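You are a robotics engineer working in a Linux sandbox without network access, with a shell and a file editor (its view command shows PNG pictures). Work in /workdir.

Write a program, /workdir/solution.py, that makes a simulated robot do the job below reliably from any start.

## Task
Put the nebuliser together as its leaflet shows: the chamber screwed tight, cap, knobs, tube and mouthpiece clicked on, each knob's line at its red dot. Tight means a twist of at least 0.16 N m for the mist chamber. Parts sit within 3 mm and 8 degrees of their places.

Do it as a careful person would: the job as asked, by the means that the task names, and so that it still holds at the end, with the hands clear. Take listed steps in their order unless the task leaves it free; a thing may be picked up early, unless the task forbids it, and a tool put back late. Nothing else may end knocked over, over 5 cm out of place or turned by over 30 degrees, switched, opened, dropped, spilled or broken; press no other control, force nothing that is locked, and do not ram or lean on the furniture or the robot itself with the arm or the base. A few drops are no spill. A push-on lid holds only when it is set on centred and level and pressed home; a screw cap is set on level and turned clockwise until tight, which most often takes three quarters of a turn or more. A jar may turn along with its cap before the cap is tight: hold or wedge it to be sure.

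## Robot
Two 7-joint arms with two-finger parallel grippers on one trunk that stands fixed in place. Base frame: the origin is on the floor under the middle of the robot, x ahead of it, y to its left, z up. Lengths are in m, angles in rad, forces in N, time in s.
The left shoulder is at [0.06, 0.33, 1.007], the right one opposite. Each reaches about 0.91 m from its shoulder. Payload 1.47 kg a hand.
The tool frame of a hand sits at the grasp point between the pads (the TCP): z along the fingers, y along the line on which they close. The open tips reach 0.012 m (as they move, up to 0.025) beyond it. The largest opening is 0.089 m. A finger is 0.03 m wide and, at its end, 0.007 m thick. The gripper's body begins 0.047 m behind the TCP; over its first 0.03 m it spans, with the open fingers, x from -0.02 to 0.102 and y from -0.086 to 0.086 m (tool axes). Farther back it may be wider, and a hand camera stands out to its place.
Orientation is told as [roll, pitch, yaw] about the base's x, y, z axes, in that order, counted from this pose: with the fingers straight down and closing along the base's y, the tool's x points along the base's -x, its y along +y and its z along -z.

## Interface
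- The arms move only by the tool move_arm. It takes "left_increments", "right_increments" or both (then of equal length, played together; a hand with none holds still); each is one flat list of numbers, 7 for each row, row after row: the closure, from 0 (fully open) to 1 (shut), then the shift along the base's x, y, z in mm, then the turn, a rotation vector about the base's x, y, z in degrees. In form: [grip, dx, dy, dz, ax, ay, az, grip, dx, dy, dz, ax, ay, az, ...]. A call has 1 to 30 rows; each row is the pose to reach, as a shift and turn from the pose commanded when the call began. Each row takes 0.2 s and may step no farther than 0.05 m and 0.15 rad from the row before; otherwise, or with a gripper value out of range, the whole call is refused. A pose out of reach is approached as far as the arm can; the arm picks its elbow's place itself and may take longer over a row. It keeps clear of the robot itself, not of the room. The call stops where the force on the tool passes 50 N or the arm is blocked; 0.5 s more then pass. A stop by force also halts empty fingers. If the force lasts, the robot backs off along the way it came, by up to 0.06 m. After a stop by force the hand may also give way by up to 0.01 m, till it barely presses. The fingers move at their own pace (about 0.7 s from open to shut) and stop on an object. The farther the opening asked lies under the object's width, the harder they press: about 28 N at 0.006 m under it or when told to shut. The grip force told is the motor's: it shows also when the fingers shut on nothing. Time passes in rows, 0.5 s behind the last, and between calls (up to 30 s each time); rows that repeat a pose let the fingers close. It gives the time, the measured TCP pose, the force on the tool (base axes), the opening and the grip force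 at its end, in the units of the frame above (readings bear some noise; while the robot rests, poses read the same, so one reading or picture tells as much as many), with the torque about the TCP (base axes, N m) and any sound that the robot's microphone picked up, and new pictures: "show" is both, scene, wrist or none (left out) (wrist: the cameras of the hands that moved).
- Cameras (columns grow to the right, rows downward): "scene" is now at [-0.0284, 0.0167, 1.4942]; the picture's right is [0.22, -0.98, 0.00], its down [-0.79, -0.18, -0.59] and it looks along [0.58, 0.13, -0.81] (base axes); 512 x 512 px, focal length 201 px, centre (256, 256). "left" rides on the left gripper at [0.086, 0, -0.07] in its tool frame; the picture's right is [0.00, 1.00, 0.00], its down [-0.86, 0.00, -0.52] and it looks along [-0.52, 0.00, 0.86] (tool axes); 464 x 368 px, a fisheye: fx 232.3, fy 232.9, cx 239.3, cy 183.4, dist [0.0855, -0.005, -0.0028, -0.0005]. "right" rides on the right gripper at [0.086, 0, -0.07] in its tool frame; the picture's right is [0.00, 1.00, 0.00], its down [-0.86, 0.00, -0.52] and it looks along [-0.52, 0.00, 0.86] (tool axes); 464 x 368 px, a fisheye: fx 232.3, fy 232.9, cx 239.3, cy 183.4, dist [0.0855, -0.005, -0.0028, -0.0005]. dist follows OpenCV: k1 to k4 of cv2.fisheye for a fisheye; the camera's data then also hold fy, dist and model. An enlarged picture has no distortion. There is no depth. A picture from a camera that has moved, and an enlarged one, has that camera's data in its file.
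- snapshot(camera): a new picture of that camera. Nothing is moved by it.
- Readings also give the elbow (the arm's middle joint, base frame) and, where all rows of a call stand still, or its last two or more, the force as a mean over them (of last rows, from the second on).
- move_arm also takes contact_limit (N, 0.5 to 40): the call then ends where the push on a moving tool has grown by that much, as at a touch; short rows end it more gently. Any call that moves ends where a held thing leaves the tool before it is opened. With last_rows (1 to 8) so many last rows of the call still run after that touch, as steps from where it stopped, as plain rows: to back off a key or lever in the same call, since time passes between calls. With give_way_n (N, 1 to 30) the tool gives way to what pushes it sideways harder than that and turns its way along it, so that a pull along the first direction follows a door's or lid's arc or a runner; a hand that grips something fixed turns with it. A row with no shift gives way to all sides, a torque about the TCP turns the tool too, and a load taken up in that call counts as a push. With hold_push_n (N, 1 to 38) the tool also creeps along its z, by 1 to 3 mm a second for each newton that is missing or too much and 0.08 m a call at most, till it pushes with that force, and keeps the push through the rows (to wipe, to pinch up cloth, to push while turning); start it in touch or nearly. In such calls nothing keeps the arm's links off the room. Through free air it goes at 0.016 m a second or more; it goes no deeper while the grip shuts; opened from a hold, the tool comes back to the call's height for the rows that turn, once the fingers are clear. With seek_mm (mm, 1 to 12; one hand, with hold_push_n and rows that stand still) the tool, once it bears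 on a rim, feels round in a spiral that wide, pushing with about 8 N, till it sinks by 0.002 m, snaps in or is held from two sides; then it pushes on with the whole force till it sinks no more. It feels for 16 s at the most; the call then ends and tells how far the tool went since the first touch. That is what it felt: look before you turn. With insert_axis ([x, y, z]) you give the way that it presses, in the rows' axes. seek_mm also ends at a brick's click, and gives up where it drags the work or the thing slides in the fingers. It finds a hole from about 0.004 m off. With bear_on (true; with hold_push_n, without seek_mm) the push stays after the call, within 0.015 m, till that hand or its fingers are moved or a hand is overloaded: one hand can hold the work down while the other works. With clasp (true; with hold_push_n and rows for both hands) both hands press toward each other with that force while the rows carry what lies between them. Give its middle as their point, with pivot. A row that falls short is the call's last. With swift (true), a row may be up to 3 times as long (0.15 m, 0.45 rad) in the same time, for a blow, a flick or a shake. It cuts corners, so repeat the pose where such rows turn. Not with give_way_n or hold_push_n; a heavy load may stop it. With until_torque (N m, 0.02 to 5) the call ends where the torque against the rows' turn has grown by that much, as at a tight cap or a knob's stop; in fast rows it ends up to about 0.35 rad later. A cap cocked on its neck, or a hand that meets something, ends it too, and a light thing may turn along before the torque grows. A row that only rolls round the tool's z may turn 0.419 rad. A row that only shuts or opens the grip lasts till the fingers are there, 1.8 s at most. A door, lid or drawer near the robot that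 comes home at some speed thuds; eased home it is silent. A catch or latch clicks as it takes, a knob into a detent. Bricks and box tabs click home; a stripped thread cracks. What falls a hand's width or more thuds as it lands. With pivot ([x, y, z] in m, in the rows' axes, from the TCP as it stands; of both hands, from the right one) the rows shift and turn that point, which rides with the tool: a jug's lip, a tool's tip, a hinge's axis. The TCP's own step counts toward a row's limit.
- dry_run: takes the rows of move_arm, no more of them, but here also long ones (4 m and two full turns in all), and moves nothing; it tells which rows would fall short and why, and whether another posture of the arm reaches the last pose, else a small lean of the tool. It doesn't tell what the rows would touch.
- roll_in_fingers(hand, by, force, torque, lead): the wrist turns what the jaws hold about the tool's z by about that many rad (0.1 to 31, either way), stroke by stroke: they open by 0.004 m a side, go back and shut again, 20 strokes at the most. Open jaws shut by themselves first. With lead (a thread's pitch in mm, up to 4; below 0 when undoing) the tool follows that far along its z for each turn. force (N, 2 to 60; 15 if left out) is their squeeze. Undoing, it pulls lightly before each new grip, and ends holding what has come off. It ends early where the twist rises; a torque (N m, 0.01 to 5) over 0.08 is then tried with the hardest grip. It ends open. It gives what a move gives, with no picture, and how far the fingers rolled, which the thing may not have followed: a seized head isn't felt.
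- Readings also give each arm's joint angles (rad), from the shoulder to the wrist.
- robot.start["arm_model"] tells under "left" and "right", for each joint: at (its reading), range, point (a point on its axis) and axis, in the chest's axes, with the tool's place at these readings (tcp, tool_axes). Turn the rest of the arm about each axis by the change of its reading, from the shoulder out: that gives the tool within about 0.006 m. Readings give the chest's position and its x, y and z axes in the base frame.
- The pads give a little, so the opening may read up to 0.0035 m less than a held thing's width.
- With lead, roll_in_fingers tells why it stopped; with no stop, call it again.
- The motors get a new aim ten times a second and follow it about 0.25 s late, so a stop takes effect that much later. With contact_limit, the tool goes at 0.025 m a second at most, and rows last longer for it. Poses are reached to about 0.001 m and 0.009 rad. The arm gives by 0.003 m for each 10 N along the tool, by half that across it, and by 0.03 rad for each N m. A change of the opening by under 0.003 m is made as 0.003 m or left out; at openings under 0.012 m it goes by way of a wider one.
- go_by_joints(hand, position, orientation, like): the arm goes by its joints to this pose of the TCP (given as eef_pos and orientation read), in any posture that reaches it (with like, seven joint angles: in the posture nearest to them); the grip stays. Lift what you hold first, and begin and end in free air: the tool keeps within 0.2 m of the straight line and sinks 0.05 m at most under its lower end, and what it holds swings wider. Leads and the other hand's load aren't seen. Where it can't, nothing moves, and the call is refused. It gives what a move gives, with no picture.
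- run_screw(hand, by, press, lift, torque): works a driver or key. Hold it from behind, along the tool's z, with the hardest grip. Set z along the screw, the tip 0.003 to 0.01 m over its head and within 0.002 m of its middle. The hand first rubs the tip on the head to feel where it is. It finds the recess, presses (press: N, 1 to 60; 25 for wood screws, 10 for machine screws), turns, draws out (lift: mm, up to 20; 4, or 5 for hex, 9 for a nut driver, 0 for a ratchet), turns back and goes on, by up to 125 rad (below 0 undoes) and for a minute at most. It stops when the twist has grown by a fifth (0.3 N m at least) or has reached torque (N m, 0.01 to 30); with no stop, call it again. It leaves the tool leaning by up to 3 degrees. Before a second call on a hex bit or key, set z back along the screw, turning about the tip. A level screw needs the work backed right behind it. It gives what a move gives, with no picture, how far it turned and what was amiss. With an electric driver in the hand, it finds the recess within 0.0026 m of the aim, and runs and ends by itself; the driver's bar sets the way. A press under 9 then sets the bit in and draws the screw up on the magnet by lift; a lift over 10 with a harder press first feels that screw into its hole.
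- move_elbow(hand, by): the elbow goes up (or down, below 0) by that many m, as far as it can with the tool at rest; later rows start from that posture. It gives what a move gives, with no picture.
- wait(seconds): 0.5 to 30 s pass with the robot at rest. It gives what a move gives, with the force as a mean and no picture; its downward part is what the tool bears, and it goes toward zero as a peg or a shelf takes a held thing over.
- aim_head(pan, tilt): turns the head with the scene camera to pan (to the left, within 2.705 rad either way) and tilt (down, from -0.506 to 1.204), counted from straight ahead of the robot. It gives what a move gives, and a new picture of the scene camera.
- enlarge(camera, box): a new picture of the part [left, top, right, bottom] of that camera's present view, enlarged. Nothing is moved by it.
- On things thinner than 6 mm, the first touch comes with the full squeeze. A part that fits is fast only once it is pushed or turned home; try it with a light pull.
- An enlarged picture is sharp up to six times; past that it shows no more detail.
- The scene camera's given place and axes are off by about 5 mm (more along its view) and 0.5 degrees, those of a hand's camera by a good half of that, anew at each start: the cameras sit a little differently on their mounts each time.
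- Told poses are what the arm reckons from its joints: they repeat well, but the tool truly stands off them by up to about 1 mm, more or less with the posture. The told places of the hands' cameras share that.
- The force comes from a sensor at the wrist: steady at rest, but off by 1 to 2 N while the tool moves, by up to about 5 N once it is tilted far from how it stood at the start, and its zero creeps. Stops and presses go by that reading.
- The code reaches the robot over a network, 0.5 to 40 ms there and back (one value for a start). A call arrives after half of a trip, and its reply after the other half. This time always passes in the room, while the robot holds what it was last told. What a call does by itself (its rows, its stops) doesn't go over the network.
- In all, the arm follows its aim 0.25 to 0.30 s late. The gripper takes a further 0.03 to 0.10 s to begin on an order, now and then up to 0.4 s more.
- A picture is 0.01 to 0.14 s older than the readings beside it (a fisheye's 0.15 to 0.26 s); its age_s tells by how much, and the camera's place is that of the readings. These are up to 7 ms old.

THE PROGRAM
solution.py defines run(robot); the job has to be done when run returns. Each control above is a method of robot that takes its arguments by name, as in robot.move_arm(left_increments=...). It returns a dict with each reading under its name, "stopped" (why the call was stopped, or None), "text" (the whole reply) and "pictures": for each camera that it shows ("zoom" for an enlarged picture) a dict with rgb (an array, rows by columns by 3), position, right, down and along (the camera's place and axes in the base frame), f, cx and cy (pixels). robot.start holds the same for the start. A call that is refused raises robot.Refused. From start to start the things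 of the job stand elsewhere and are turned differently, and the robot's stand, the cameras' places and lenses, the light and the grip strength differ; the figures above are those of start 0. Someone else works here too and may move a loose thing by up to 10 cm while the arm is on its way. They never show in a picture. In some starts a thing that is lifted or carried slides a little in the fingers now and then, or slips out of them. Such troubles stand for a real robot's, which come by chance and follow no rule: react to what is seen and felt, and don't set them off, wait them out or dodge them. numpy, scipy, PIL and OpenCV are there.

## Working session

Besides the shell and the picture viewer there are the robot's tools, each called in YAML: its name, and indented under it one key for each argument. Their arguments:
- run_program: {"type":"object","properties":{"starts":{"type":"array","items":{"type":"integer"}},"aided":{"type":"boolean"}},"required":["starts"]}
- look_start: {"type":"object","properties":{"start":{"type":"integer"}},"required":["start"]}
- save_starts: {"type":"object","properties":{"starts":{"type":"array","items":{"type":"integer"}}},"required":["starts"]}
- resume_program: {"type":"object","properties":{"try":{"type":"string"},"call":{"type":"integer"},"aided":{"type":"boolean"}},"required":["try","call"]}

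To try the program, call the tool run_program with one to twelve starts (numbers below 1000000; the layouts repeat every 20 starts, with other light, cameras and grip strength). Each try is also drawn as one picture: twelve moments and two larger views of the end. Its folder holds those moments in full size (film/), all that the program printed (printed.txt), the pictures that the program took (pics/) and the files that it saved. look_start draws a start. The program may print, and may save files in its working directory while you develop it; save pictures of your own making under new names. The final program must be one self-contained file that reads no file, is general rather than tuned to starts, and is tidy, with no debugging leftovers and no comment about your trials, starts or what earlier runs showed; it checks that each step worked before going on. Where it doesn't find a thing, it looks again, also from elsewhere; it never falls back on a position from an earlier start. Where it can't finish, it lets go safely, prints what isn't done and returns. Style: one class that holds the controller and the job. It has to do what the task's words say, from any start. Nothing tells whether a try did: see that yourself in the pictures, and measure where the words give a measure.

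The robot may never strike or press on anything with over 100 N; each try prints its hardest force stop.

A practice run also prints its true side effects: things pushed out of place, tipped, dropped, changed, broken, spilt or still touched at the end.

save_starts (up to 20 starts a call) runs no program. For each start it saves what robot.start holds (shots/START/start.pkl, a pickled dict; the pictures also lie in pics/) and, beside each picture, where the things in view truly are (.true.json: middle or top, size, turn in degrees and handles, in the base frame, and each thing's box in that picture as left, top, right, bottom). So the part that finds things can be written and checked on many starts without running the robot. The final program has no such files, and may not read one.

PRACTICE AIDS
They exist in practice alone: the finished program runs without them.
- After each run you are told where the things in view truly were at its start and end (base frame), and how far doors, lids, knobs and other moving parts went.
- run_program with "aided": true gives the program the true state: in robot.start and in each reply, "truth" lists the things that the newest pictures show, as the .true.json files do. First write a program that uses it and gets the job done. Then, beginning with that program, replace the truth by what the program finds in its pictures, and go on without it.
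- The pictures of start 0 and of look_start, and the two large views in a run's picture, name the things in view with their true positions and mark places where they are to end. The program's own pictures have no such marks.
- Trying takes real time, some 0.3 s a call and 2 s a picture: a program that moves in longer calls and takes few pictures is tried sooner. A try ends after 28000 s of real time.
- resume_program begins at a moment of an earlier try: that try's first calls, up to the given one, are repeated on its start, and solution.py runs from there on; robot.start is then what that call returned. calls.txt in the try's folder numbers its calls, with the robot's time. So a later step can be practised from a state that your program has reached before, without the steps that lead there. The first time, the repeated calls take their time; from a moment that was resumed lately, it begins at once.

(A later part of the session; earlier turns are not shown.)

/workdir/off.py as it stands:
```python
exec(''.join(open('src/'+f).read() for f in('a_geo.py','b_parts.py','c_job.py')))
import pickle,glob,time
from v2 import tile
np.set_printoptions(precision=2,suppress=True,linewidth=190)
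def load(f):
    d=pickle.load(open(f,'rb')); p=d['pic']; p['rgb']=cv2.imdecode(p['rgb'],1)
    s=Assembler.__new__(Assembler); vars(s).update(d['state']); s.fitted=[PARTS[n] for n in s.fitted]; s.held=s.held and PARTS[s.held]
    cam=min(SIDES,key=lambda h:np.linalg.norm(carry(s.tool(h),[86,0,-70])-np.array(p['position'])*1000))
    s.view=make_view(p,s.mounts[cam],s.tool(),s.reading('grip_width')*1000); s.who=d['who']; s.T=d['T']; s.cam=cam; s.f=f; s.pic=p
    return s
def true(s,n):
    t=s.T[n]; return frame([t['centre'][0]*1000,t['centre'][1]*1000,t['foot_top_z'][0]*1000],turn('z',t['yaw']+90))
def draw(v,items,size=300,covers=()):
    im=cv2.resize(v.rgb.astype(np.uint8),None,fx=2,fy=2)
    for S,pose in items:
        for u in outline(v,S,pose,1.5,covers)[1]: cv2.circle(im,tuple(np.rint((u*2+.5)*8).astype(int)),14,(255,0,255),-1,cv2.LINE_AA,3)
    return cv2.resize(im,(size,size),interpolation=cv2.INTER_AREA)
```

```bash
cd /workdir && sed -n 1,420p src/c_job.py
```

```text
SIDES = {"left": 1, "right": -1}
OTHER = {"left": "right", "right": "left"}
FULL_OPENING = 89
EASY_STRETCH = 600
TIGHT = 0.4
HARDEST_PRESS = 42


class Trouble(Exception):
    """A step that did not work."""


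class Assembler:
    """Drives the robot, one hand at a time, through the leaflet's steps."""

    def __init__(self, robot):
        self.robot = robot
        self.state = robot.start
        self.hand = "right"
        self.openings = dict.fromkeys(SIDES, FULL_OPENING)
        self.zero = np.zeros(6)
        self.mounts = {hand: np.eye(4) for hand in SIDES}
        self.lenses = {hand: (np.linalg.inv(self.tool(hand)) @ make_view(picture, np.eye(4)).told, picture)
                       for hand, picture in robot.start["pictures"].items() if hand in SIDES}
        self.base = None
        self.board = None
        self.loose = {}
        self.fitted = []
        self.held = None
        self.hold = None
        self.left_at = None
        self.fast = False

    # Readings

    def call(self, control, **arguments):
        reply = getattr(self.robot, control)(**arguments)
        if "left_eef_pos" in reply:
            self.state = reply
        self.fast = self.fast or any(sound in str(reply.get("heard")) for sound in ("snap", "click"))
        return reply

    def reading(self, name, hand=None):
        return np.array(self.state[f"{hand or self.hand}_{name}"], float)

    def tool(self, hand=None):
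        axes = Rotation.from_euler("xyz", self.reading("orientation", hand)).as_matrix() @ np.diag([-1.0, 1, -1])
        return frame(self.reading("eef_pos", hand) * 1000, axes)

    def shoulder(self, hand=None):
        return np.array([60, 330 * SIDES[hand or self.hand], 1007])

    def load(self):
        """Force and torque on the tool since it was last tared."""
        return np.r_[self.reading("force"), self.reading("ft_torque")] - self.zero

    def tare(self):
        self.zero = self.zero + self.load()

    def torque(self, centre):
        """The torque on the tool, taken about the centre."""
        load = self.load()
        return load[3:] + np.cross((self.tool()[:3, 3] - centre) / 1000, load[:3])

    def aside(self, tool, hand=None):
        """How far the wrist is rolled from its middle with the tool at this pose, in degrees."""
        return wrapped(heading(tool) - bearing_of(tool[:3, 3] - self.shoulder(hand)))

    # Motion

    def play(self, steps, **options):
        """Run one row for each step from the present pose; returns why it was stopped, if it was."""
        grip = 1 - self.openings[self.hand] / FULL_OPENING
        rows = [float(value) for step in steps for value in (grip, *step[:3], *np.degrees(step[3:]))]
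        return self.call("move_arm", **{f"{self.hand}_increments": rows}, **options)["stopped"]

    def grips(self):
        """Whether the fingers press on something; slack ones are closed again first."""
        for _ in range(3):
            if self.reading("finger_force") < 1:
                self.play(np.zeros((3, 6)))
        return self.reading("finger_force") >= 1

    def move(self, *poses, opening=None, pace=35, rest=0, **options):
        """Go through the poses, then stand for some rows; returns why it was stopped, if it was."""
        if opening is not None:
            self.openings[self.hand] = min(opening, FULL_OPENING)
        way = route([self.tool(), *(poses or [self.tool()])], pace)
        way += way[-1:] * rest
        for first in range(0, len(way) - 1, 30):
            stopped = self.play([step_between(way[first], pose) for pose in way[first + 1:first + 31]], **options)
            if self.held and not self.grips():
                raise Trouble(f"the {self.let_go().name} slipped out of the fingers")
            if stopped:
                return stopped
        return None

    def let_go(self):
        """Note that the held part is no longer in the fingers, and where it left them."""
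        item, self.held, self.left_at = self.held, None, self.tool() @ self.hold
        return item

    def settle(self, pose, within=0.4):
        """Correct the tool's place until the fingertips are where the pose has them."""
        for _ in range(4):
            error = carry(pose, [0, 0, 30]) - carry(self.tool(), [0, 0, 30])
            if np.linalg.norm(error * [1, 1, 0.3]) < within:
                return
            self.move(frame(0.8 * error) @ self.tool(), rest=1)
        if np.linalg.norm(error) > 3:
            raise Trouble(f"the {self.hand} hand does not get to its place")

    def travel(self, goal, opening=None):
        """Go to the goal high enough for the hand and its load to clear everything on the way."""
        start = self.tool()
        if len(route([start, goal], 3)) == 2 and opening in (None, self.openings[self.hand]):
            return
        points = hand_points(max(self.openings[self.hand], opening or 0))
        if self.held:
            foot = grid(self.held.radius, self.held.radius / 2)
            points = np.vstack([points, carry(self.hold, foot), carry(self.hold, foot + UP * self.held.height)])
        swing = self.aside(goal) - self.aside(start)
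        for level in np.arange(min(start[2, 3], goal[2, 3]), max(start[2, 3], goal[2, 3]) + 250, 10):
            first, last = (raised(pose, max(level - pose[2, 3], 0)) for pose in (start, goal))
            across = [first, swung(first, first[:3, 3], swing / 2 if abs(swing) > 120 else 0), last]
            swept = np.vstack([carry(pose, points) for pose in route(across, 10)])
            if min(self.clearance(swept), swept[:, 2].min() - self.board[2, 3]) > 12:
                break
        self.move(first, *across, last, goal, opening=opening, pace=22 if self.held else 35, rest=3)
        if len(route([self.tool(), goal], 10)) > 2:
            raise Trouble(f"the {self.hand} hand does not get to its place")

    def hover(self, goal):
        """Bring the open hand to the goal, or as far above it as keeps it clear of everything."""
        while self.clearance(carry(goal, hand_points(FULL_OPENING))) < 15 and goal[2, 3] < self.board[2, 3] + 300:
            goal = raised(goal, 10)
        self.travel(goal, FULL_OPENING)

    def rest_pose(self, hand):
        return leaning(np.array([550, 380 * SIDES[hand], 960]), 0, 20, FULL_OPENING)

    def use(self, hand):
        """Change the working hand, with the other one out of its way."""
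        if hand != self.hand:
            for self.hand in (OTHER[hand], hand):
                self.hover(self.rest_pose(self.hand))

    def send_idle_hand(self, goal):
        held, self.held, self.hand = self.held, None, OTHER[self.hand]
        try:
            self.hover(goal)
        finally:
            self.held, self.hand = held, OTHER[self.hand]

    def watch(self, item):
        """Bring the idle hand to where its camera sees the part's seat from the side."""
        bearing = -115 * SIDES[self.hand]
        point = carry(self.seat(item), [0, 0, item.entry]) + turn("z", bearing) @ [190, 0, 70]
        self.send_idle_hand(leaning(point, bearing, -22, FULL_OPENING))

    def bear(self, push, aim=None):
        """Bring the downward push to about this many newtons, with little push to the side and over the aim.

        The arm sags outward as it is loaded, the more the lower it reaches, so the step goes inward too.
        """
        force, tool = self.load()[:3], self.tool()
        outward = unit((tool[:3, 3] - self.shoulder()) * LEVEL)
        more = push - force[2]
        astray = 0 if aim is None else carry(tool, [0, 0, 30]) - carry(aim, [0, 0, 30])
        shift = (0.15 * force - 0.6 * astray) * LEVEL - more * (UP + 0.0014 * (1075 - tool[2, 3]) * outward)
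        self.move(nudged(tool, np.r_[shift, 0.0018 * more * np.cross(UP, outward)]), pace=3, rest=2)

    def unload(self):
        for _ in range(5):
            if self.load()[2] < 1.5:
                return
            self.bear(max(0, self.load()[2] - 20))

    # What is where

    def to_do(self):
        return list(PARTS.values())[len(self.fitted):]

    def spin(self, item, pose):
        """By how many degrees a part has to be turned to face as the leaflet shows."""
        return wrapped(heading(self.base) - heading(pose), item.period) if item.period else 0

    def sits(self, item, pose, gap):
        """Whether a part with this pose is on its seat, at most gap too high."""
        seat = self.seat(item)
        return (apart(pose, seat) < 3 and pose[2, 3] < seat[2, 3] + gap and slant(pose) < 6
                and abs(self.spin(item, pose)) < 5)

    def seat(self, item):
        return self.base @ item.seat

    def things(self):
        """The parts that lie about or are fitted, with their poses."""
        return ([(PARTS[name], pose) for name, pose in self.loose.items()]
                + [(item, self.seat(item)) for item in self.fitted])

    def covers(self, but=None):
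        """The shapes and poses of all that may hide something from a camera."""
        in_hand = [(self.held, self.tool() @ self.hold)] if self.held else []
        return [(item.shape, pose) for item, pose in self.things() + in_hand if item is not but]

    def clearance(self, points, but=None):
        """How near the points come to the base, the parts and the leaflet behind the board."""
        local = carry(np.linalg.inv(self.base), points)
        gaps = [np.maximum((abs(local[:, :2]) - BASE_HALF).max(axis=1), local[:, 2] - BASE_TOP),
                BOARD_HALF[0] + 55 - carry(np.linalg.inv(self.board), points)[:, 0]]
        posts = [(self.base @ frame(place), radius, height) for place, radius, height in BASE_POSTS]
        posts += [(pose, item.radius, item.height) for item, pose in self.things() if item is not but]
        for pose, radius, height in posts:
            x, y, z = carry(np.linalg.inv(pose), points).T
            gaps.append(np.maximum(np.hypot(x, y) - radius, abs(z - height / 2) - height / 2))
        return np.min(gaps)

    # Seeing

    def look(self, point, radius, hand=None):
        """An enlarged view of the surroundings of a point from a hand's camera."""
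        hand = hand or self.hand
        place, lens = self.lenses[hand]
        local = carry(np.linalg.inv(self.tool(hand) @ place), point)
        matrix = np.array([[lens["f"], 0, lens["cx"]], [0, lens["fy"], lens["cy"]], [0, 0, 1]])
        pixel = cv2.fisheye.distortPoints((local[:2] / local[2]).reshape(1, 1, 2), matrix, np.array(lens["dist"]))
        size = int(np.clip(2 * radius * lens["f"] / np.linalg.norm(local), 78, 330))
        corner = np.clip(pixel[0, 0] - size / 2, 0, np.array(lens["rgb"].shape[1::-1]) - size).astype(int)
        reply = self.call("enlarge", camera=hand, box=[*corner.tolist(), *(corner + size).tolist()])
        return make_view(reply["pictures"]["zoom"], self.mounts[hand], self.tool(), self.reading("grip_width") * 1000)

    def look_at(self, item, pose, margin=15, hand=None):
        return self.look(carry(pose, [0, 0, 0.6 * item.height]), max(item.radius, item.height / 3) + margin, hand)

    def look_at_base(self, margin=0):
        return self.look(carry(self.base, [0, 0, BASE_TOP]), BASE_HALF[1] + margin)

    def spot_base(self):
        """Find the base from the head: a bright box on a dark ground with the right fittings on top."""
        inner = grid(1, 1 / 3) * [45, 80, 0]
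        outer = inner[(abs(inner[:, :2]) > [44, 79]).any(axis=1)] * [2.4, 1.35, 0]
        places = grid(350, 10) + [700, 0, 784]
        for pan, tilt in ((0, 0.8), (0.3, 0.7), (-0.3, 0.9)):
            wide = make_view(self.call("aim_head", pan=pan, tilt=tilt)["pictures"]["scene"], np.eye(4))
            light = np.log(wide.rgb.min(axis=2) + 8)
            boxes = []
            for angle in range(-90, 90, 10):
                box, ground = (sample(light, project(wide, places[:, None] + points @ turn("z", angle).T))
                               for points in (inner, outer))
                contrast = box.mean(axis=1) - ground.mean(axis=1) - box.std(axis=1)
                boxes.append((contrast.max(), angle, contrast.argmax()))
            _, angle, index = max(boxes)
            corner = np.clip(project(wide, places[index]) - 43, 0, len(light) - 86).astype(int)
            reply = self.call("enlarge", camera="scene", box=[*corner.tolist(), *(corner + 86).tolist()])
            guesses = [frame(places[index] - 34 * UP, turn("z", angle + flip + change))
                       for flip in (0, 180) for change in range(-10, 11, 2)]
            self.base, score = best_pose(make_view(reply["pictures"]["zoom"], np.eye(4)), BASE, guesses, grid(36, 1.5))
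            if score > 0.3:
                if self.board is None:
                    self.board = self.base @ frame((-10, 0, 0))
                return
        raise Trouble("the base is not to be seen")

    def match_base(self, view, reach, slack):
        """The base's pose in a view, if it is within reach of where it is thought to be."""
        pose = self.base
        ray = unit(carry(pose, [0, 0, BASE_TOP]) - view.pose[:3, 3])
        depths = np.linspace(-1.5, 1.5, 7) * slack[2] if slack[2] else [0]
        for shifts, step in ((grid(reach, 1.2), reach / 16), (np.vstack([grid(3, 0.75) + d * ray for d in depths]), 0.7)):
            guesses = [pose @ frame(axes=turn("z", step * k)) for k in range(-2, 3)]
            pose, _ = best_pose(view, BASE, guesses, shifts, self.covers())
        pose, share = fit_pose([view], BASE, pose, slack, self.covers())
        if share < 0.5:
            raise Trouble("the base is not where it was")
        return pose

    def calibrate(self):
        """From views of the base from several sides, find its pose and how the camera sits on the hand."""
        marks = np.array([(-8, 64, 52), (-8, 18, 52), (28, 50, 56), (0, -45, 52), (0, -45, 68)], float)
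        sights = []
        for bearing, tilt, back in ((10, 20, 70), (-30, 38, 40), (-30, 10, 100), (-70, 25, 60)):
            bearing *= SIDES[self.hand]
            point = carry(self.base, [0, 0, 110]) + turn("z", bearing) @ [-back, 0, 0]
            self.move(leaning(point, bearing, tilt, FULL_OPENING), rest=3)
            view = self.look_at_base(10)
            pose = self.match_base(view, 28, [3, 3, 5, 0.01, 0.01, 0.03])
            sights.append((view, project(view, carry(pose, marks))))
        slack = np.array([30, 30, 3, 0.002, 0.002, 0.2, 2.5, 2.5, 2.5, 0.005, 0.005, 0.005])

        def misfit(amounts):
            base, mount = nudged(self.base, (amounts * slack)[:6]), nudged(np.eye(4), (amounts * slack)[6:])
            errors = [project(view, carry(base, marks), view.told @ mount) - seen for view, seen in sights]
            return np.r_[amounts, np.ravel(errors) / 0.7]

        result = least_squares(misfit, np.zeros(12))
        if np.std(result.fun) > 2:
            raise Trouble("the views of the base do not agree")
        self.base = nudged(self.base, (result.x * slack)[:6] * [1, 1, 1, 0, 0, 1])
        self.mounts[self.hand] = nudged(np.eye(4), (result.x * slack)[6:])

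    def overlook(self, middle):
        """A wide view from above a point, with the board's colour in it."""
        self.use("left" if middle[1] > 0 else "right")
        self.hover(leaning(middle * LEVEL + [-70, 0, self.board[2, 3] + 190], 0, 25, FULL_OPENING))
        view = self.look(middle, 250)
        return view, np.median(sample(view.rgb, project(view, self.surfaces(view)[0][::20])), axis=0)

    def surfaces(self, view):
        """Places in view on the board, on the base and on the table around the board."""
        spread = grid(BOARD_HALF.max() + 140, 2)
        places = carry(self.board, spread)
        pixels = project(view, places)
        seen = ((pixels > 15) & (pixels < np.array(view.rgb.shape[1::-1]) - 15)).all(axis=1)
        off_board = (abs(spread[:, :2]) - BOARD_HALF).max(axis=1)
        off_base = (abs(carry(np.linalg.inv(self.base), places)[:, :2]) - BASE_HALF).max(axis=1)
        return (places[seen & (off_board < 0) & (off_base > 5)], places[seen & (off_base < 0)] + UP * BASE_TOP,
                places[seen & (off_board > 5) & (off_board < 140)] - UP * BOARD_THICKNESS)

    def sightings(self, view, ground, item, places, attitudes):
        """Scores and poses for the part resting in one of the attitudes at a place that has its colour."""
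        if not len(places):
            return
        paint = likeness(view, ground, item.tint)
        scale = view.f / np.linalg.norm(places.mean(axis=0) - view.pose[:3, 3])
        soft = cv2.GaussianBlur(paint, (0, 0), 0.6 * item.radius * scale)
        pixels = np.clip(project(view, places + UP * item.height / 2), 0, np.array(soft.shape[::-1]) - 1).astype(int)
        places = places[soft[pixels[:, 1], pixels[:, 0]] > 0.15]
        cells = np.rint(places / 60)
        for cell in np.unique(cells, axis=0):
            near = places[(cells == cell).all(axis=1)]
            guesses = [resting(item, near.mean(axis=0), axes) for axes in attitudes]
            pose, _ = best_pose(view, item.shape, guesses, near - near.mean(axis=0), paint=paint)
            pose, score = best_pose(view, item.shape, [pose], grid(4, 0.7), paint=paint)
            yield score, item, pose

    def survey(self, middle):
        """Look over the board around a point and note where the loose parts stand."""
        view, ground = self.overlook(middle)
        places = self.surfaces(view)[0]
        sightings = [sighting for item in self.to_do()
                     for sighting in self.sightings(view, ground, item, places, [self.base[:3, :3]])]
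        found = {}
        for score, item, pose in sorted(sightings, key=lambda sighting: -sighting[0]):
            free = all(apart(pose, other) > item.radius + PARTS[name].radius - 3 for name, other in found.items())
            if score > 0.3 and free and item.name not in found:
                found[item.name] = pose
        self.loose.update(found)
        return found

    def look_round(self, item, middle):
        """Close views of a point from three sides."""
        self.use("left" if middle[1] > 0 else "right")
        bearing = bearing_of(middle - self.shoulder())
        views = []
        for offset, tilt in (((-50, 95, 60), 22), ((-120, 0, 50), 45), ((-50, -95, 60), 22)):
            self.hover(leaning(middle + turn("z", bearing) @ offset, bearing, tilt, FULL_OPENING))
            views.append(self.look(middle, max(item.radius, item.height / 2) + 28))
        return views

    def find(self, item):
        """Look for a loose part where it last stood, and else everywhere."""
        if item.name in self.loose:
            self.left_at = self.loose.pop(item.name)
            if item.name in self.survey(self.left_at[:3, 3]):
                return self.measure(item) if item.period else self.loose[item.name]
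        return self.search(item)

    def search(self, item):
        raise Trouble(f"the {item.name} is not to be seen")

    def measure(self, item):
        """Take a close look at a loose part and note its exact pose."""
        pose = self.loose[item.name]
        view, covers = self.look_at(item, pose), self.covers(item)
        pose, _ = best_pose(view, item.shape, [pose], grid(8, 1), covers)
        if item.period:
            guesses = [pose @ frame(axes=turn("z", angle)) for angle in range(0, item.period, 6)]
            pose, _ = best_pose(view, item.shape, guesses, grid(3, 0.75), covers)
        pose, share = fit_pose([view], item.shape, pose, [3, 3, 0, 0, 0, 0.2 * bool(item.period)], covers)
        if share < 0.35:
            raise Trouble(f"the {item.name} is not where it was")
        self.loose[item.name] = pose
        return pose

    def seen_from_above(self, view, item, guess, reach=2.5):
        """The part's pose in a view from the working hand, given its height and its lean."""
        shape, covers = item.gripped if item is self.held else item.shape, self.covers(item)
        pose, _ = best_pose(view, shape, [guess], grid(reach, 0.5), covers)
        return fit_pose([view], shape, pose, [1, 1, 0, 0, 0, 0.1 * bool(item.period)], covers)

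    def seen_from_side(self, view, item, guess, reach):
        """The part's pose in a view from the idle hand, which tells its height and its lean well."""
        ray = unit((guess[:3, 3] - view.pose[:3, 3]) * [1, 1, 0])
        covers = self.covers(item) + [(BASE, self.base)]
        pose, _ = best_pose(view, item.shape, [guess], grid(reach, 0.5, np.cross(ray, UP), UP), covers)
        slack = np.zeros((6, 3))
        slack[:3, 0], slack[:3, 1], slack[3:, 2] = np.cross(ray, UP), UP, 0.03 * self.tool()[:3, 1]
        return fit_pose([view], item.shape, pose, slack, covers, windows=(0.8, 0.6, 0.5, 0.4))

    def check_hold(self):
        """See whether the held part has slid or turned in the fingers, and note how it sits now."""
        def refined(guess, least):
            seen, clear = self.seen_from_side(side, item, guess, 4)
            step = step_between(guess, seen)
            if clear > 0.5 and max(np.linalg.norm(step[3:]) / 0.016, abs(step[2])) > least:
                guess = raised(tipped(guess, carry(guess, [0, 0, 0.7 * item.height]), step[3:]), step[2])
            seen, share = self.seen_from_above(own, item, guess)
            return seen if share > 0.35 else guess, share + clear

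        item, tool = self.held, self.tool()
        pose = tool @ self.hold
        own, side = self.look_at(item, pose), self.look_at(item, pose, 25, OTHER[self.hand])
        shifts = grid(12, 0.5, turn("z", heading(tool))[:, 0], UP)
        angles = np.linspace(-0.45, 0.45, 19)
        guesses = [tipped(pose, carry(pose, [0, 0, item.pinch + 4]), angle * tool[:3, 1]) for angle in angles]
        leeway = np.ones((7, 15))
        scores = np.array([match(own, item.gripped, guess, shifts)
                           + cv2.dilate(match(side, item.gripped, guess, shifts).reshape(49, 49), leeway).ravel()
                           for guess in guesses])
```

```bash
cd /workdir && sed -n '421,$p' src/c_job.py
```

```text
        scores -= 0.01 * np.linalg.norm(shifts, axis=1) + 0.3 * abs(angles)[:, None]
        angle, shift = np.unravel_index(scores.argmax(), scores.shape)
        (kept, kept_merit), (slid, slid_merit) = refined(pose, 2.5), refined(frame(shifts[shift]) @ guesses[angle], 0)
        self.hold = np.linalg.inv(tool) @ (slid if slid_merit > kept_merit + 0.25 else kept)

    def find_seat(self, item):
        """Look at the base, and at the part that takes this one, for the exact seat."""
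        self.base = self.match_base(self.look_at_base(), 8, [2, 2, 0, 0, 0, 0.02])
        if not item.mate:
            return self.seat(item)
        mate = PARTS[item.mate]
        pose, share = self.seen_from_above(self.look_at(mate, self.seat(mate)), mate, self.seat(mate))
        if share < 0.4:
            raise Trouble(f"the {mate.name} is not in its place")
        return frame(pose[:3, 3] - self.seat(mate)[:3, 3]) @ self.seat(item)

    # Taking and putting down

    def awkwardness(self, hand, tool, item, opening):
        """How bad a tool pose is for the arm's reach, for its wrist and for the room around the hand."""
        aside = abs(self.aside(tool, hand))
        return ((max(0, stretch(self.shoulder(hand), tool) - EASY_STRETCH) / 8) ** 2
                + (aside / 40) ** 2 + max(0, aside - 150) ** 2
                + max(0, 6 - self.clearance(carry(tool, hand_points(opening)), item)) ** 2 / 2)

    def choose_grasp(self, item, pose, hands):
        """The cost, hand and tool pose of the grasp that best suits both taking the part and setting it on."""
        choices = []
        for bearing, tilt in product(range(-120, 121, 10), (20, 27, 34)):
            off_axis = abs(wrapped(bearing - heading(pose), 180))
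            take = leaning(carry(pose, [0, 0, item.pinch]), bearing, tilt, item.width)
            put = leaning(carry(self.seat(item), [0, 0, item.pinch]), bearing + self.spin(item, pose), tilt, item.width)
            for hand in hands:
                cost = (self.awkwardness(hand, take, item, item.width + 20)
                        + self.awkwardness(hand, put, item, item.width + 12)
                        + tilt / 10 + (item.period == 180) * max(0, 38 - off_axis) + (hand != self.hand))
                choices.append((cost, hand, take))
        return min(choices, key=lambda choice: choice[0])

    def approach(self, item, pose, take):
        """Bring the fingers over a part, open and ready to go down to the tool pose."""
        top = 2 * middle_of(item, pose)[2] - lowest(item, pose)
        tips = carry(take, hand_points(item.width))[:, 2].min()
        self.travel(raised(take, top + 17 - tips), item.width + 20)

    def take(self, item, pose, take):
        """Lower the fingers to the tool pose and close them on the part."""
        self.move(raised(take, self.tool()[2, 3] - 8 - take[2, 3]), rest=1)
        if self.move(take, contact_limit=5, rest=1):
            if self.tool()[2, 3] > take[2, 3] + 4:
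                raise Trouble(f"the fingers met something at the {item.name}")
            take = raised(self.tool(), 1.5)
        self.settle(take, 0.6)
        self.grip(item, pose)

    def grip(self, item, pose):
        for _ in range(3):
            if not self.move(opening=item.width - item.squeeze, rest=2):
                break
        if not self.grips() or self.reading("grip_width") * 1000 > item.width + 4:
            raise Trouble(f"the fingers did not get hold of the {item.name}")
        self.held, self.hold = item, np.linalg.inv(self.tool()) @ pose
        self.loose.pop(item.name, None)

    def pick(self, item, pose, hand, take):
        """Take hold of a standing part and see how it sits in the fingers."""
        self.use(hand)
        if (pose[1, 3] - self.seat(item)[1, 3]) * SIDES[hand] > 60:
            self.watch(item)
        else:
            self.send_idle_hand(self.rest_pose(OTHER[hand]))
        self.approach(item, pose, take)
        pose = self.measure(item)
        self.take(item, pose, frame(carry(pose, [0, 0, item.pinch]) - pinch_point(take, item.width)) @ take)
        if not item.period:
            pose = pose @ frame(axes=turn("z", heading(take) - heading(pose)))
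        seen, share = self.seen_from_above(self.look_at(item, pose), item, pose)
        self.hold = np.linalg.inv(self.tool()) @ (seen if share > 0.35 else pose)

    def release(self, lift):
        self.move(opening=self.let_go().width + 12, rest=1)
        self.move(raised(self.tool(), lift), pace=15, rest=3)

    # Fitting

    def gap(self, seat):
        """How high the held part is above the seat."""
        return (self.tool() @ self.hold)[2, 3] - seat[2, 3]

    def over(self, seat, height):
        """The tool pose that holds the part this high above the seat, upright and facing the right way."""
        turned = heading(self.tool() @ self.hold) - heading(seat) + self.spin(self.held, self.tool() @ self.hold)
        return raised(seat, height) @ frame(axes=turn("z", turned)) @ np.linalg.inv(self.hold)

    def lower(self, seat):
        """Lower the held part, stepping off any rim that it meets; tells whether it got to the seat."""
        item = self.held
        self.tare()
        for _ in range(8 if item.ease else 1):
            self.move(raised(self.tool(), -3 - self.gap(seat)), pace=2, contact_limit=3)
            stall, aim = self.gap(seat), self.tool()
            if stall < item.proud + 2.5:
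                return True
            for push in range(4, item.ease + 1, 4):
                self.bear(push)
                if self.gap(seat) < stall - 1.2:
                    break
            else:
                rim = unit(np.cross(UP, self.torque((self.tool() @ self.hold)[:3, 3])))
                self.unload()
                self.move(raised(self.tool(), 3), pace=3)
                self.settle(frame(2.5 * UP + rim * (-0.9 if item.inner else 0.9)) @ aim)
                self.tare()
        self.unload()
        return False

    def set_on(self, item):
        """Carry the held part to its seat and lower it until it rests there."""
        for _ in range(3 if item.ease else 1):
            above = self.over(self.seat(item), item.entry + 22)
            self.travel(frame(turn("z", heading(above)) @ [-30 - item.radius, 0, 0]) @ above)
            self.watch(item)
            seat = self.find_seat(item)
            self.move(self.over(seat, item.entry + 22))
            if self.move(self.over(seat, item.entry + 8), contact_limit=4, rest=3):
                self.move(raised(self.tool(), 8), rest=3)
            self.check_hold()
            self.move(self.over(seat, item.entry + 3), rest=1)
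            self.settle(self.over(seat, item.entry + 3))
            if self.lower(seat):
                return
            self.lift(item.entry + 22 - self.gap(seat))
        raise Trouble(f"the {item.name} does not go on")

    def lift(self, height):
        """Raise the held part, but let go of one that is stuck."""
        if self.move(raised(self.tool(), height), pace=5, contact_limit=7):
            self.move(raised(self.tool(), -3), pace=2)
            item = self.held
            self.release(item.height)
            raise Trouble(f"the {item.name} does not come up")

    def press_home(self, item, pose):
        """Press on the part's top with the fingertips, harder and harder, until it clicks."""
        away = self.tool()
        touch = leaning(carry(pose, [0, 0, item.height]), heading(away), 25, 7) @ frame((5.5, 0, 0))
        ready = raised(touch, item.proud + 6)
        self.move(raised(ready, 11), ready, opening=7, rest=4)
        self.settle(ready, 0.8)
        self.tare()
        self.move(raised(touch, -4), pace=2, contact_limit=3)
        for _ in range(20):
            if self.fast or self.load()[2] > HARDEST_PRESS or self.tool()[2, 3] < touch[2, 3] - 5:
                break
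            self.bear(self.load()[2] + 4, touch)
        self.unload()
        self.move(raised(self.tool(), 12), pace=12)
        self.move(away, opening=item.width + 30, rest=3)
        if not self.fast:
            raise Trouble(f"the {item.name} does not click")

    def screw_tight(self, item):
        """Turn the held chamber clockwise, stroke by stroke, until it is tight."""
        def twist():
            return self.torque(centre)[2]

        centre = (self.tool() @ self.hold)[:3, 3] * LEVEL + self.seat(item)[:3, 3] * UP
        first = 40 - 30 * SIDES[self.hand]
        for stroke in range(16):
            self.bear(6 if stroke < 2 else 3)
            angles = np.arange(5, heading(self.tool()) - first + 81, 5)
            if self.move(*[swung(self.tool(), centre, -angle) for angle in angles], until_torque=0.16) or twist() > 0.2:
                while twist() < TIGHT and heading(self.tool()) > first - 88:
                    self.move(swung(self.tool(), centre, -2 if twist() < 0.35 else -1), rest=2)
            if twist() >= TIGHT:
                self.move(swung(self.tool(), centre, 1.8 * twist()), rest=1)
                self.unload()
                self.fast = True
                return
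            self.unload()
            self.move(opening=self.let_go().width + 12)
            point = centre + UP * (item.pinch + 3)
            way = [leaning(point, bearing, 27, item.width) for bearing in np.linspace(heading(self.tool()), first, 14)]
            self.move(*way, rest=1)
            self.settle(way[-1], 0.6)
            self.tare()
            self.grip(item, self.left_at)
        raise Trouble(f"the {item.name} does not get tight")

    def inspect(self, item, gap):
        """Check from above and from the side that the part sits on its seat; returns its pose there."""
        seat = self.seat(item)
        side, clear = self.seen_from_side(self.look_at(item, seat, 25, OTHER[self.hand]), item, seat, 8)
        pose, share = self.seen_from_above(self.look_at(item, seat), item, raised(seat, gap))
        pose = raised(pose, -gap)
        if share < 0.3 or not self.sits(item, raised(pose, (clear > 0.5) * (side - seat)[2, 3]), gap + 3):
            raise Trouble(f"the {item.name} does not sit right")
        return pose

    def fit(self, item):
        """Make one attempt at a step of the leaflet."""
        pose = self.find(item)
        _, hand, take = self.choose_grasp(item, pose, SIDES)
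        self.pick(item, pose, hand, take)
        self.lift(20)
        self.fast = False
        self.set_on(item)
        if item.screws:
            self.screw_tight(item)
        self.unload()
        self.release(item.height - item.pinch + 30)
        if item.clicks and not self.fast:
            self.press_home(item, self.inspect(item, item.proud))
        self.inspect(item, 0)
        self.fitted.append(item)

    def unwind(self):
        """Bring both arms to their resting poses, in the posture that all the work starts from."""
        for self.hand in SIDES:
            pose = self.rest_pose(self.hand)
            angles = Rotation.from_matrix(pose[:3, :3] @ np.diag([-1.0, 1, -1])).as_euler("xyz")
            self.call("go_by_joints", hand=self.hand, position=(pose[:3, 3] / 1000).tolist(),
                      orientation=angles.tolist(), like=[0, 0, 0, 2.0, 0, 0.8, 0])

    def prepare(self):
        self.unwind()
        self.spot_base()
        for hand in SIDES:
            self.use(hand)
            self.calibrate()
            self.board = self.base @ frame((-10, 0, 0))
            self.survey(carry(self.board, [0, 160 * SIDES[hand], 0]))

    def run(self):
        if self.base is None:
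            self.prepare()
        for item in self.to_do():
            for _ in range(3):
                try:
                    self.fit(item)
                    break
                except Trouble as trouble:
                    print(trouble)
                    if self.held or item.name not in self.loose:
                        return
            else:
                return
        self.use(OTHER[self.hand])
```

```bash
cd /workdir && ls runs | tail -12; for r in runs/021*; do echo == $r; tail -3 $r/printed.txt; done; cat runs/021*29*/log.txt | head -30; cat t1.py mont.py; cat src/c0.py | head -5
```

```text
019_start2
020_start8
021_start20
021_start21
021_start23
021_start25
021_start26
021_start27
021_start28
021_start29
021_start31
021_start33
== runs/021_start20
END t 731.1 calls 442 fitted 10
== runs/021_start21
the timer knob is not where it was
the green baffle does not go on
END t 668.5 calls 456 fitted 6
== runs/021_start23
the medicine cup is not in its place
END t 567.4 calls 386 fitted 6
== runs/021_start25
the air filter is not where it was
the air filter does not go on
END t 113.0 calls 57 fitted 0
== runs/021_start26
the filter cap slipped out of the fingers
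END t 122.1 calls 62 fitted 1
== runs/021_start27
the base is not where it was
END t 295.1 calls 172 fitted 4
== runs/021_start28
the mist knob does not sit right
END t 191.6 calls 114 fitted 2
== runs/021_start29
  File "solution.py", line 711, in match_base
    raise Trouble("the base is not where it was")
<run_path>.Trouble: the base is not where it was
== runs/021_start31
END t 771.5 calls 472 fitted 10
== runs/021_start33
the mist knob is not where it was
the base is not where it was
END t 319.4 calls 188 fitted 4
1 t4 prepare/unwind l [554.1 380.2 974.6] yaw 0.0 sl 160.0 L [-0.1  -0.3   0.1   0.01] w 88.9 0  
2 t7 prepare/unwind r [ 554.  -379.7  974.1] yaw -0.2 sl 160.1 L [-0.4   0.4   0.   -0.01] w 88.9 0  
3 t8 prepare/spot_base r [ 554.1 -379.5  974.5] yaw -0.1 sl 160.1 L [-0.2   0.5  -0.1  -0.02] w 88.9 0  
5 t14 prepare/calibrate/play l [637.6   4.7 874.1] yaw 10.2 sl 160.1 L [ 0.1   0.   -0.2  -0.01] w 88.9 0  
   fit 6 match_base nebuliser base 0.34 [683.21  23.2  744.4 ] yaw 1.8 sl 0.6 step [ 0.1  -0.24 -0.61 -0.59 -0.05  0.11] ('TRUE', [0.683, 0.024], 0.751, 2.0, 0)
from off import *
import sys
ims=[]
for n in sys.argv[2:]:
    s=load('runs/%s/v%04d.pkl'%(sys.argv[1],int(n))); ims.append(cv2.resize(s.pic['rgb'][::-1,::-1],(400,400),interpolation=cv2.INTER_AREA))
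while len(ims)%3: ims.append(ims[0]*0)
cv2.imwrite('m.png',np.vstack([np.hstack(ims[i:i+3]) for i in range(0,len(ims),3)])[:,:,::-1])
import sys,glob
from PIL import Image, ImageDraw
def mont(files,cols=3,out='m.png',rot=True,scale=1):
    ims=[Image.open(f).convert('RGB') for f in files]
    if rot: ims=[i.rotate(180) if i.size!=(512,512) else i for i in ims]
    ims=[i.resize((int(i.width*scale),int(i.height*scale)),Image.LANCZOS) for i in ims]
    w=max(i.width for i in ims);h=max(i.height for i in ims)
    M=Image.new('RGB',(w*cols,h*((len(ims)+cols-1)//cols)))
    for k,i in enumerate(ims):
        ImageDraw.Draw(i).text((2,2),files[k].split('/')[-1],fill=(255,255,0))
        M.paste(i,(w*(k%cols),h*(k//cols)))
    M.save(out)
if __name__=='__main__':
    mont(sys.argv[3:],int(sys.argv[1]),scale=float(sys.argv[2]))


class Ctl:
    def __init__(self, robot):
        self.robot = robot
```

View /workdir/start0/pics/000_scene.png

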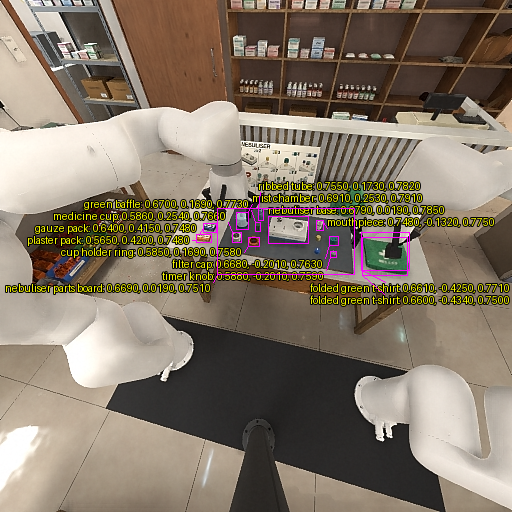

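```bash
cd /workdir && for r in 27 33; do grep match_base runs/021_start$r/log.txt | cut -c1-170; echo; done; python3 mont.py 3 0.9 runs/021_start29/d0006_match_base.jpg $(ls runs/021_start27/d*match_base.jpg | tail -1) $(ls runs/021_start33/d*match_base.jpg | tail -1); grep -h match_base runs/021*/log.txt | awk '{print $6}' | sort -n | tr '\n' ' '
```

```text
   fit 6 match_base nebuliser base 0.90 [689.81  19.48 750.49] yaw -0.2 sl 0.5 step [-0.24 -0.12  0.49 -0.18  0.47 -0.16] ('TRUE', [0.69, 0.02], 0.751, 0.0, 0)
   fit 8 match_base nebuliser base 0.91 [689.22  20.18 750.75] yaw -0.1 sl 0.5 step [-0.38  0.58  0.75  0.17  0.44 -0.11] ('TRUE', [0.69, 0.02], 0.751, 0.0, 0)
   fit 10 match_base nebuliser base 0.91 [689.25  19.72 750.26] yaw -0.2 sl 0.4 step [-0.35  0.12  0.26  0.09  0.37 -0.15] ('TRUE', [0.69, 0.02], 0.751, 0.0, 0)
   fit 12 match_base nebuliser base 0.94 [688.99  20.48 750.89] yaw -0.2 sl 0.3 step [-0.61  0.43  0.89  0.2   0.19 -0.16] ('TRUE', [0.69, 0.02], 0.751, 0.0, 0)
   fit 17 match_base nebuliser base 0.93 [689.68  19.48 757.27] yaw 0.2 sl 0.2 step [ 0.49 -0.04 -0.73 -0.19 -0.05  0.19] ('TRUE', [0.69, 0.02], 0.751, 0.0, 0)
   fit 19 match_base nebuliser base 0.92 [689.26  18.15 757.68] yaw 0.3 sl 0.4 step [ 0.2  -0.23 -0.31 -0.4  -0.06  0.21] ('TRUE', [0.69, 0.02], 0.751, 0.0, 0)
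   fit 21 match_base nebuliser base 0.94 [690.95  19.45 756.8 ] yaw 0.2 sl 0.2 step [ 0.26 -0.22 -1.14 -0.21 -0.11  0.19] ('TRUE', [0.69, 0.02], 0.751, 0.0, 0)
   fit 23 match_base nebuliser base 0.95 [690.51  18.59 755.84] yaw 0.3 sl 0.4 step [ 0.49 -0.63  0.33 -0.37 -0.16  0.23] ('TRUE', [0.69, 0.02], 0.751, 0.0, 0)
   fit 37 match_base nebuliser base 0.88 [690.63  20.1  753.21] yaw 0.2 sl 0.0 step [-0.25 -0.09  0.    0.    0.    0.02] ('TRUE', [0.69, 0.02], 0.751, 0.0, 0)
   fit 60 match_base nebuliser base 0.88 [690.4   19.72 753.21] yaw 0.2 sl 0.0 step [ 0.12 -0.32  0.    0.    0.    0.31] ('TRUE', [0.69, 0.02], 0.751, 0.0, 0)
   fit 96 match_base nebuliser base 0.76 [690.71  19.41 753.21] yaw 0.2 sl 0.0 step [-0.09  0.04  0.    0.    0.    0.02] ('TRUE', [0.69, 0.02], 0.751, 0.0, 0)
   fit 137 match_base nebuliser base 0.85 [690.24  20.21 753.21] yaw 0.1 sl 0.0 step [ 0.33 -0.35  0.    0.    0.   -0.09] ('TRUE', [0.69, 0.02], 0.751, 0.0, 0)
   fit 172 match_base nebuliser base 0.50 [690.15  19.88 753.21] yaw 0.2 sl 0.0 step [ 0.27  0.02  0.    0.    0.   -0.36] ('TRUE', [0.69, 0.02], 0.751, 0.0, 0)

   fit 6 match_base nebuliser base 0.96 [692.86  14.63 753.39] yaw 1.8 sl 0.2 step [ 0.38  0.41  0.89  0.18 -0.16 -0.25] ('TRUE', [0.692, 0.014], 0.751, 2.0, 0)
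   fit 8 match_base nebuliser base 0.91 [691.95  15.12 753.07] yaw 1.9 sl 0.4 step [-0.02  0.01  0.58  0.19 -0.38 -0.14] ('TRUE', [0.692, 0.014], 0.751, 2.0, 0)
   fit 10 match_base nebuliser base 0.93 [692.2   13.39 753.27] yaw 1.7 sl 0.3 step [-0.11  0.18  0.79  0.   -0.26 -0.26] ('TRUE', [0.692, 0.014], 0.751, 2.0, 0)
   fit 12 match_base nebuliser base 0.97 [691.46  14.18 752.52] yaw 1.8 sl 0.3 step [ 0.11 -0.17  0.02 -0.08 -0.33 -0.23] ('TRUE', [0.692, 0.014], 0.751, 2.0, 0)
   fit 17 match_base nebuliser base 0.91 [689.84  13.34 750.42] yaw 2.1 sl 0.5 step [-0.15 -0.23 -0.25 -0.01  0.46 -0.26] ('TRUE', [0.692, 0.014], 0.751, 2.0, 0)
   fit 19 match_base nebuliser base 0.91 [691.11  12.15 750.09] yaw 2.0 sl 0.5 step [-0.09 -0.22 -0.57 -0.31  0.34 -0.34] ('TRUE', [0.692, 0.014], 0.751, 2.0, 0)
   fit 21 match_base nebuliser base 0.94 [691.02  12.06 750.52] yaw 2.1 sl 0.4 step [-0.17 -0.31 -0.15 -0.24  0.27 -0.22] ('TRUE', [0.692, 0.014], 0.751, 2.0, 0)
   fit 23 match_base nebuliser base 0.94 [692.57  12.23 750.35] yaw 2.0 sl 0.3 step [ 0.17 -0.14 -0.32 -0.29  0.02 -0.31] ('TRUE', [0.692, 0.014], 0.751, 2.0, 0)
   fit 41 match_base nebuliser base 0.87 [691.79  14.43 750.87] yaw 2.1 sl 0.0 step [ 0.18 -0.18  0.    0.    0.   -0.05] ('TRUE', [0.692, 0.014], 0.751, 2.0, 0)
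   fit 64 match_base nebuliser base 0.79 [691.64  14.44 750.87] yaw 2.2 sl 0.0 step [ 0.2  -0.39  0.    0.    0.   -0.07] ('TRUE', [0.692, 0.014], 0.751, 2.0, 0)
   fit 107 match_base nebuliser base 0.85 [691.61  14.06 750.87] yaw 2.1 sl 0.0 step [ 0.33 -0.33  0.    0.    0.   -0.26] ('TRUE', [0.692, 0.014], 0.751, 2.0, 0)
   fit 145 match_base nebuliser base 0.86 [691.94  14.57 750.87] yaw 2.1 sl 0.0 step [-0.07  0.11  0.    0.    0.   -0.  ] ('TRUE', [0.692, 0.014], 0.751, 2.0, 0)
   fit 188 match_base nebuliser base 0.46 [692.34  17.14 750.87] yaw 2.5 sl 0.0 step [-0.    0.52  0.    0.    0.    0.08] ('TRUE', [0.692, 0.014], 0.751, 2.0, 0)

0.34 0.46 0.50 0.58 0.59 0.67 0.68 0.69 0.72 0.76 0.78 0.79 0.81 0.81 0.82 0.82 0.82 0.82 0.83 0.84 0.84 0.84 0.85 0.85 0.85 0.85 0.85 0.85 0.85 0.85 0.86 0.86 0.86 0.86 0.86 0.86 0.87 0.87 0.87 0.87 0.88 0.88 0.88 0.88 0.88 0.88 0.88 0.88 0.88 0.88 0.88 0.88 0.89 0.89 0.89 0.89 0.89 0.89 0.89 0.90 0.90 0.90 0.90 0.90 0.90 0.90 0.90 0.90 0.91 0.91 0.91 0.91 0.91 0.91 0.91 0.91 0.91 0.91 0.92 0.92 0.92 0.92 0.92 0.92 0.92 0.92 0.93 0.93 0.93 0.93 0.93 0.93 0.93 0.93 0.93 0.93 0.94 0.94 0.94 0.94 0.94 0.94 0.94 0.94 0.94 0.95 0.95 0.95 0.95 0.95 0.96 0.96 0.96 0.96 0.96 0.96 0.96 0.97 0.97 1.00 1.00 1.00 1.00 1.00 1.00 1.00 
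```

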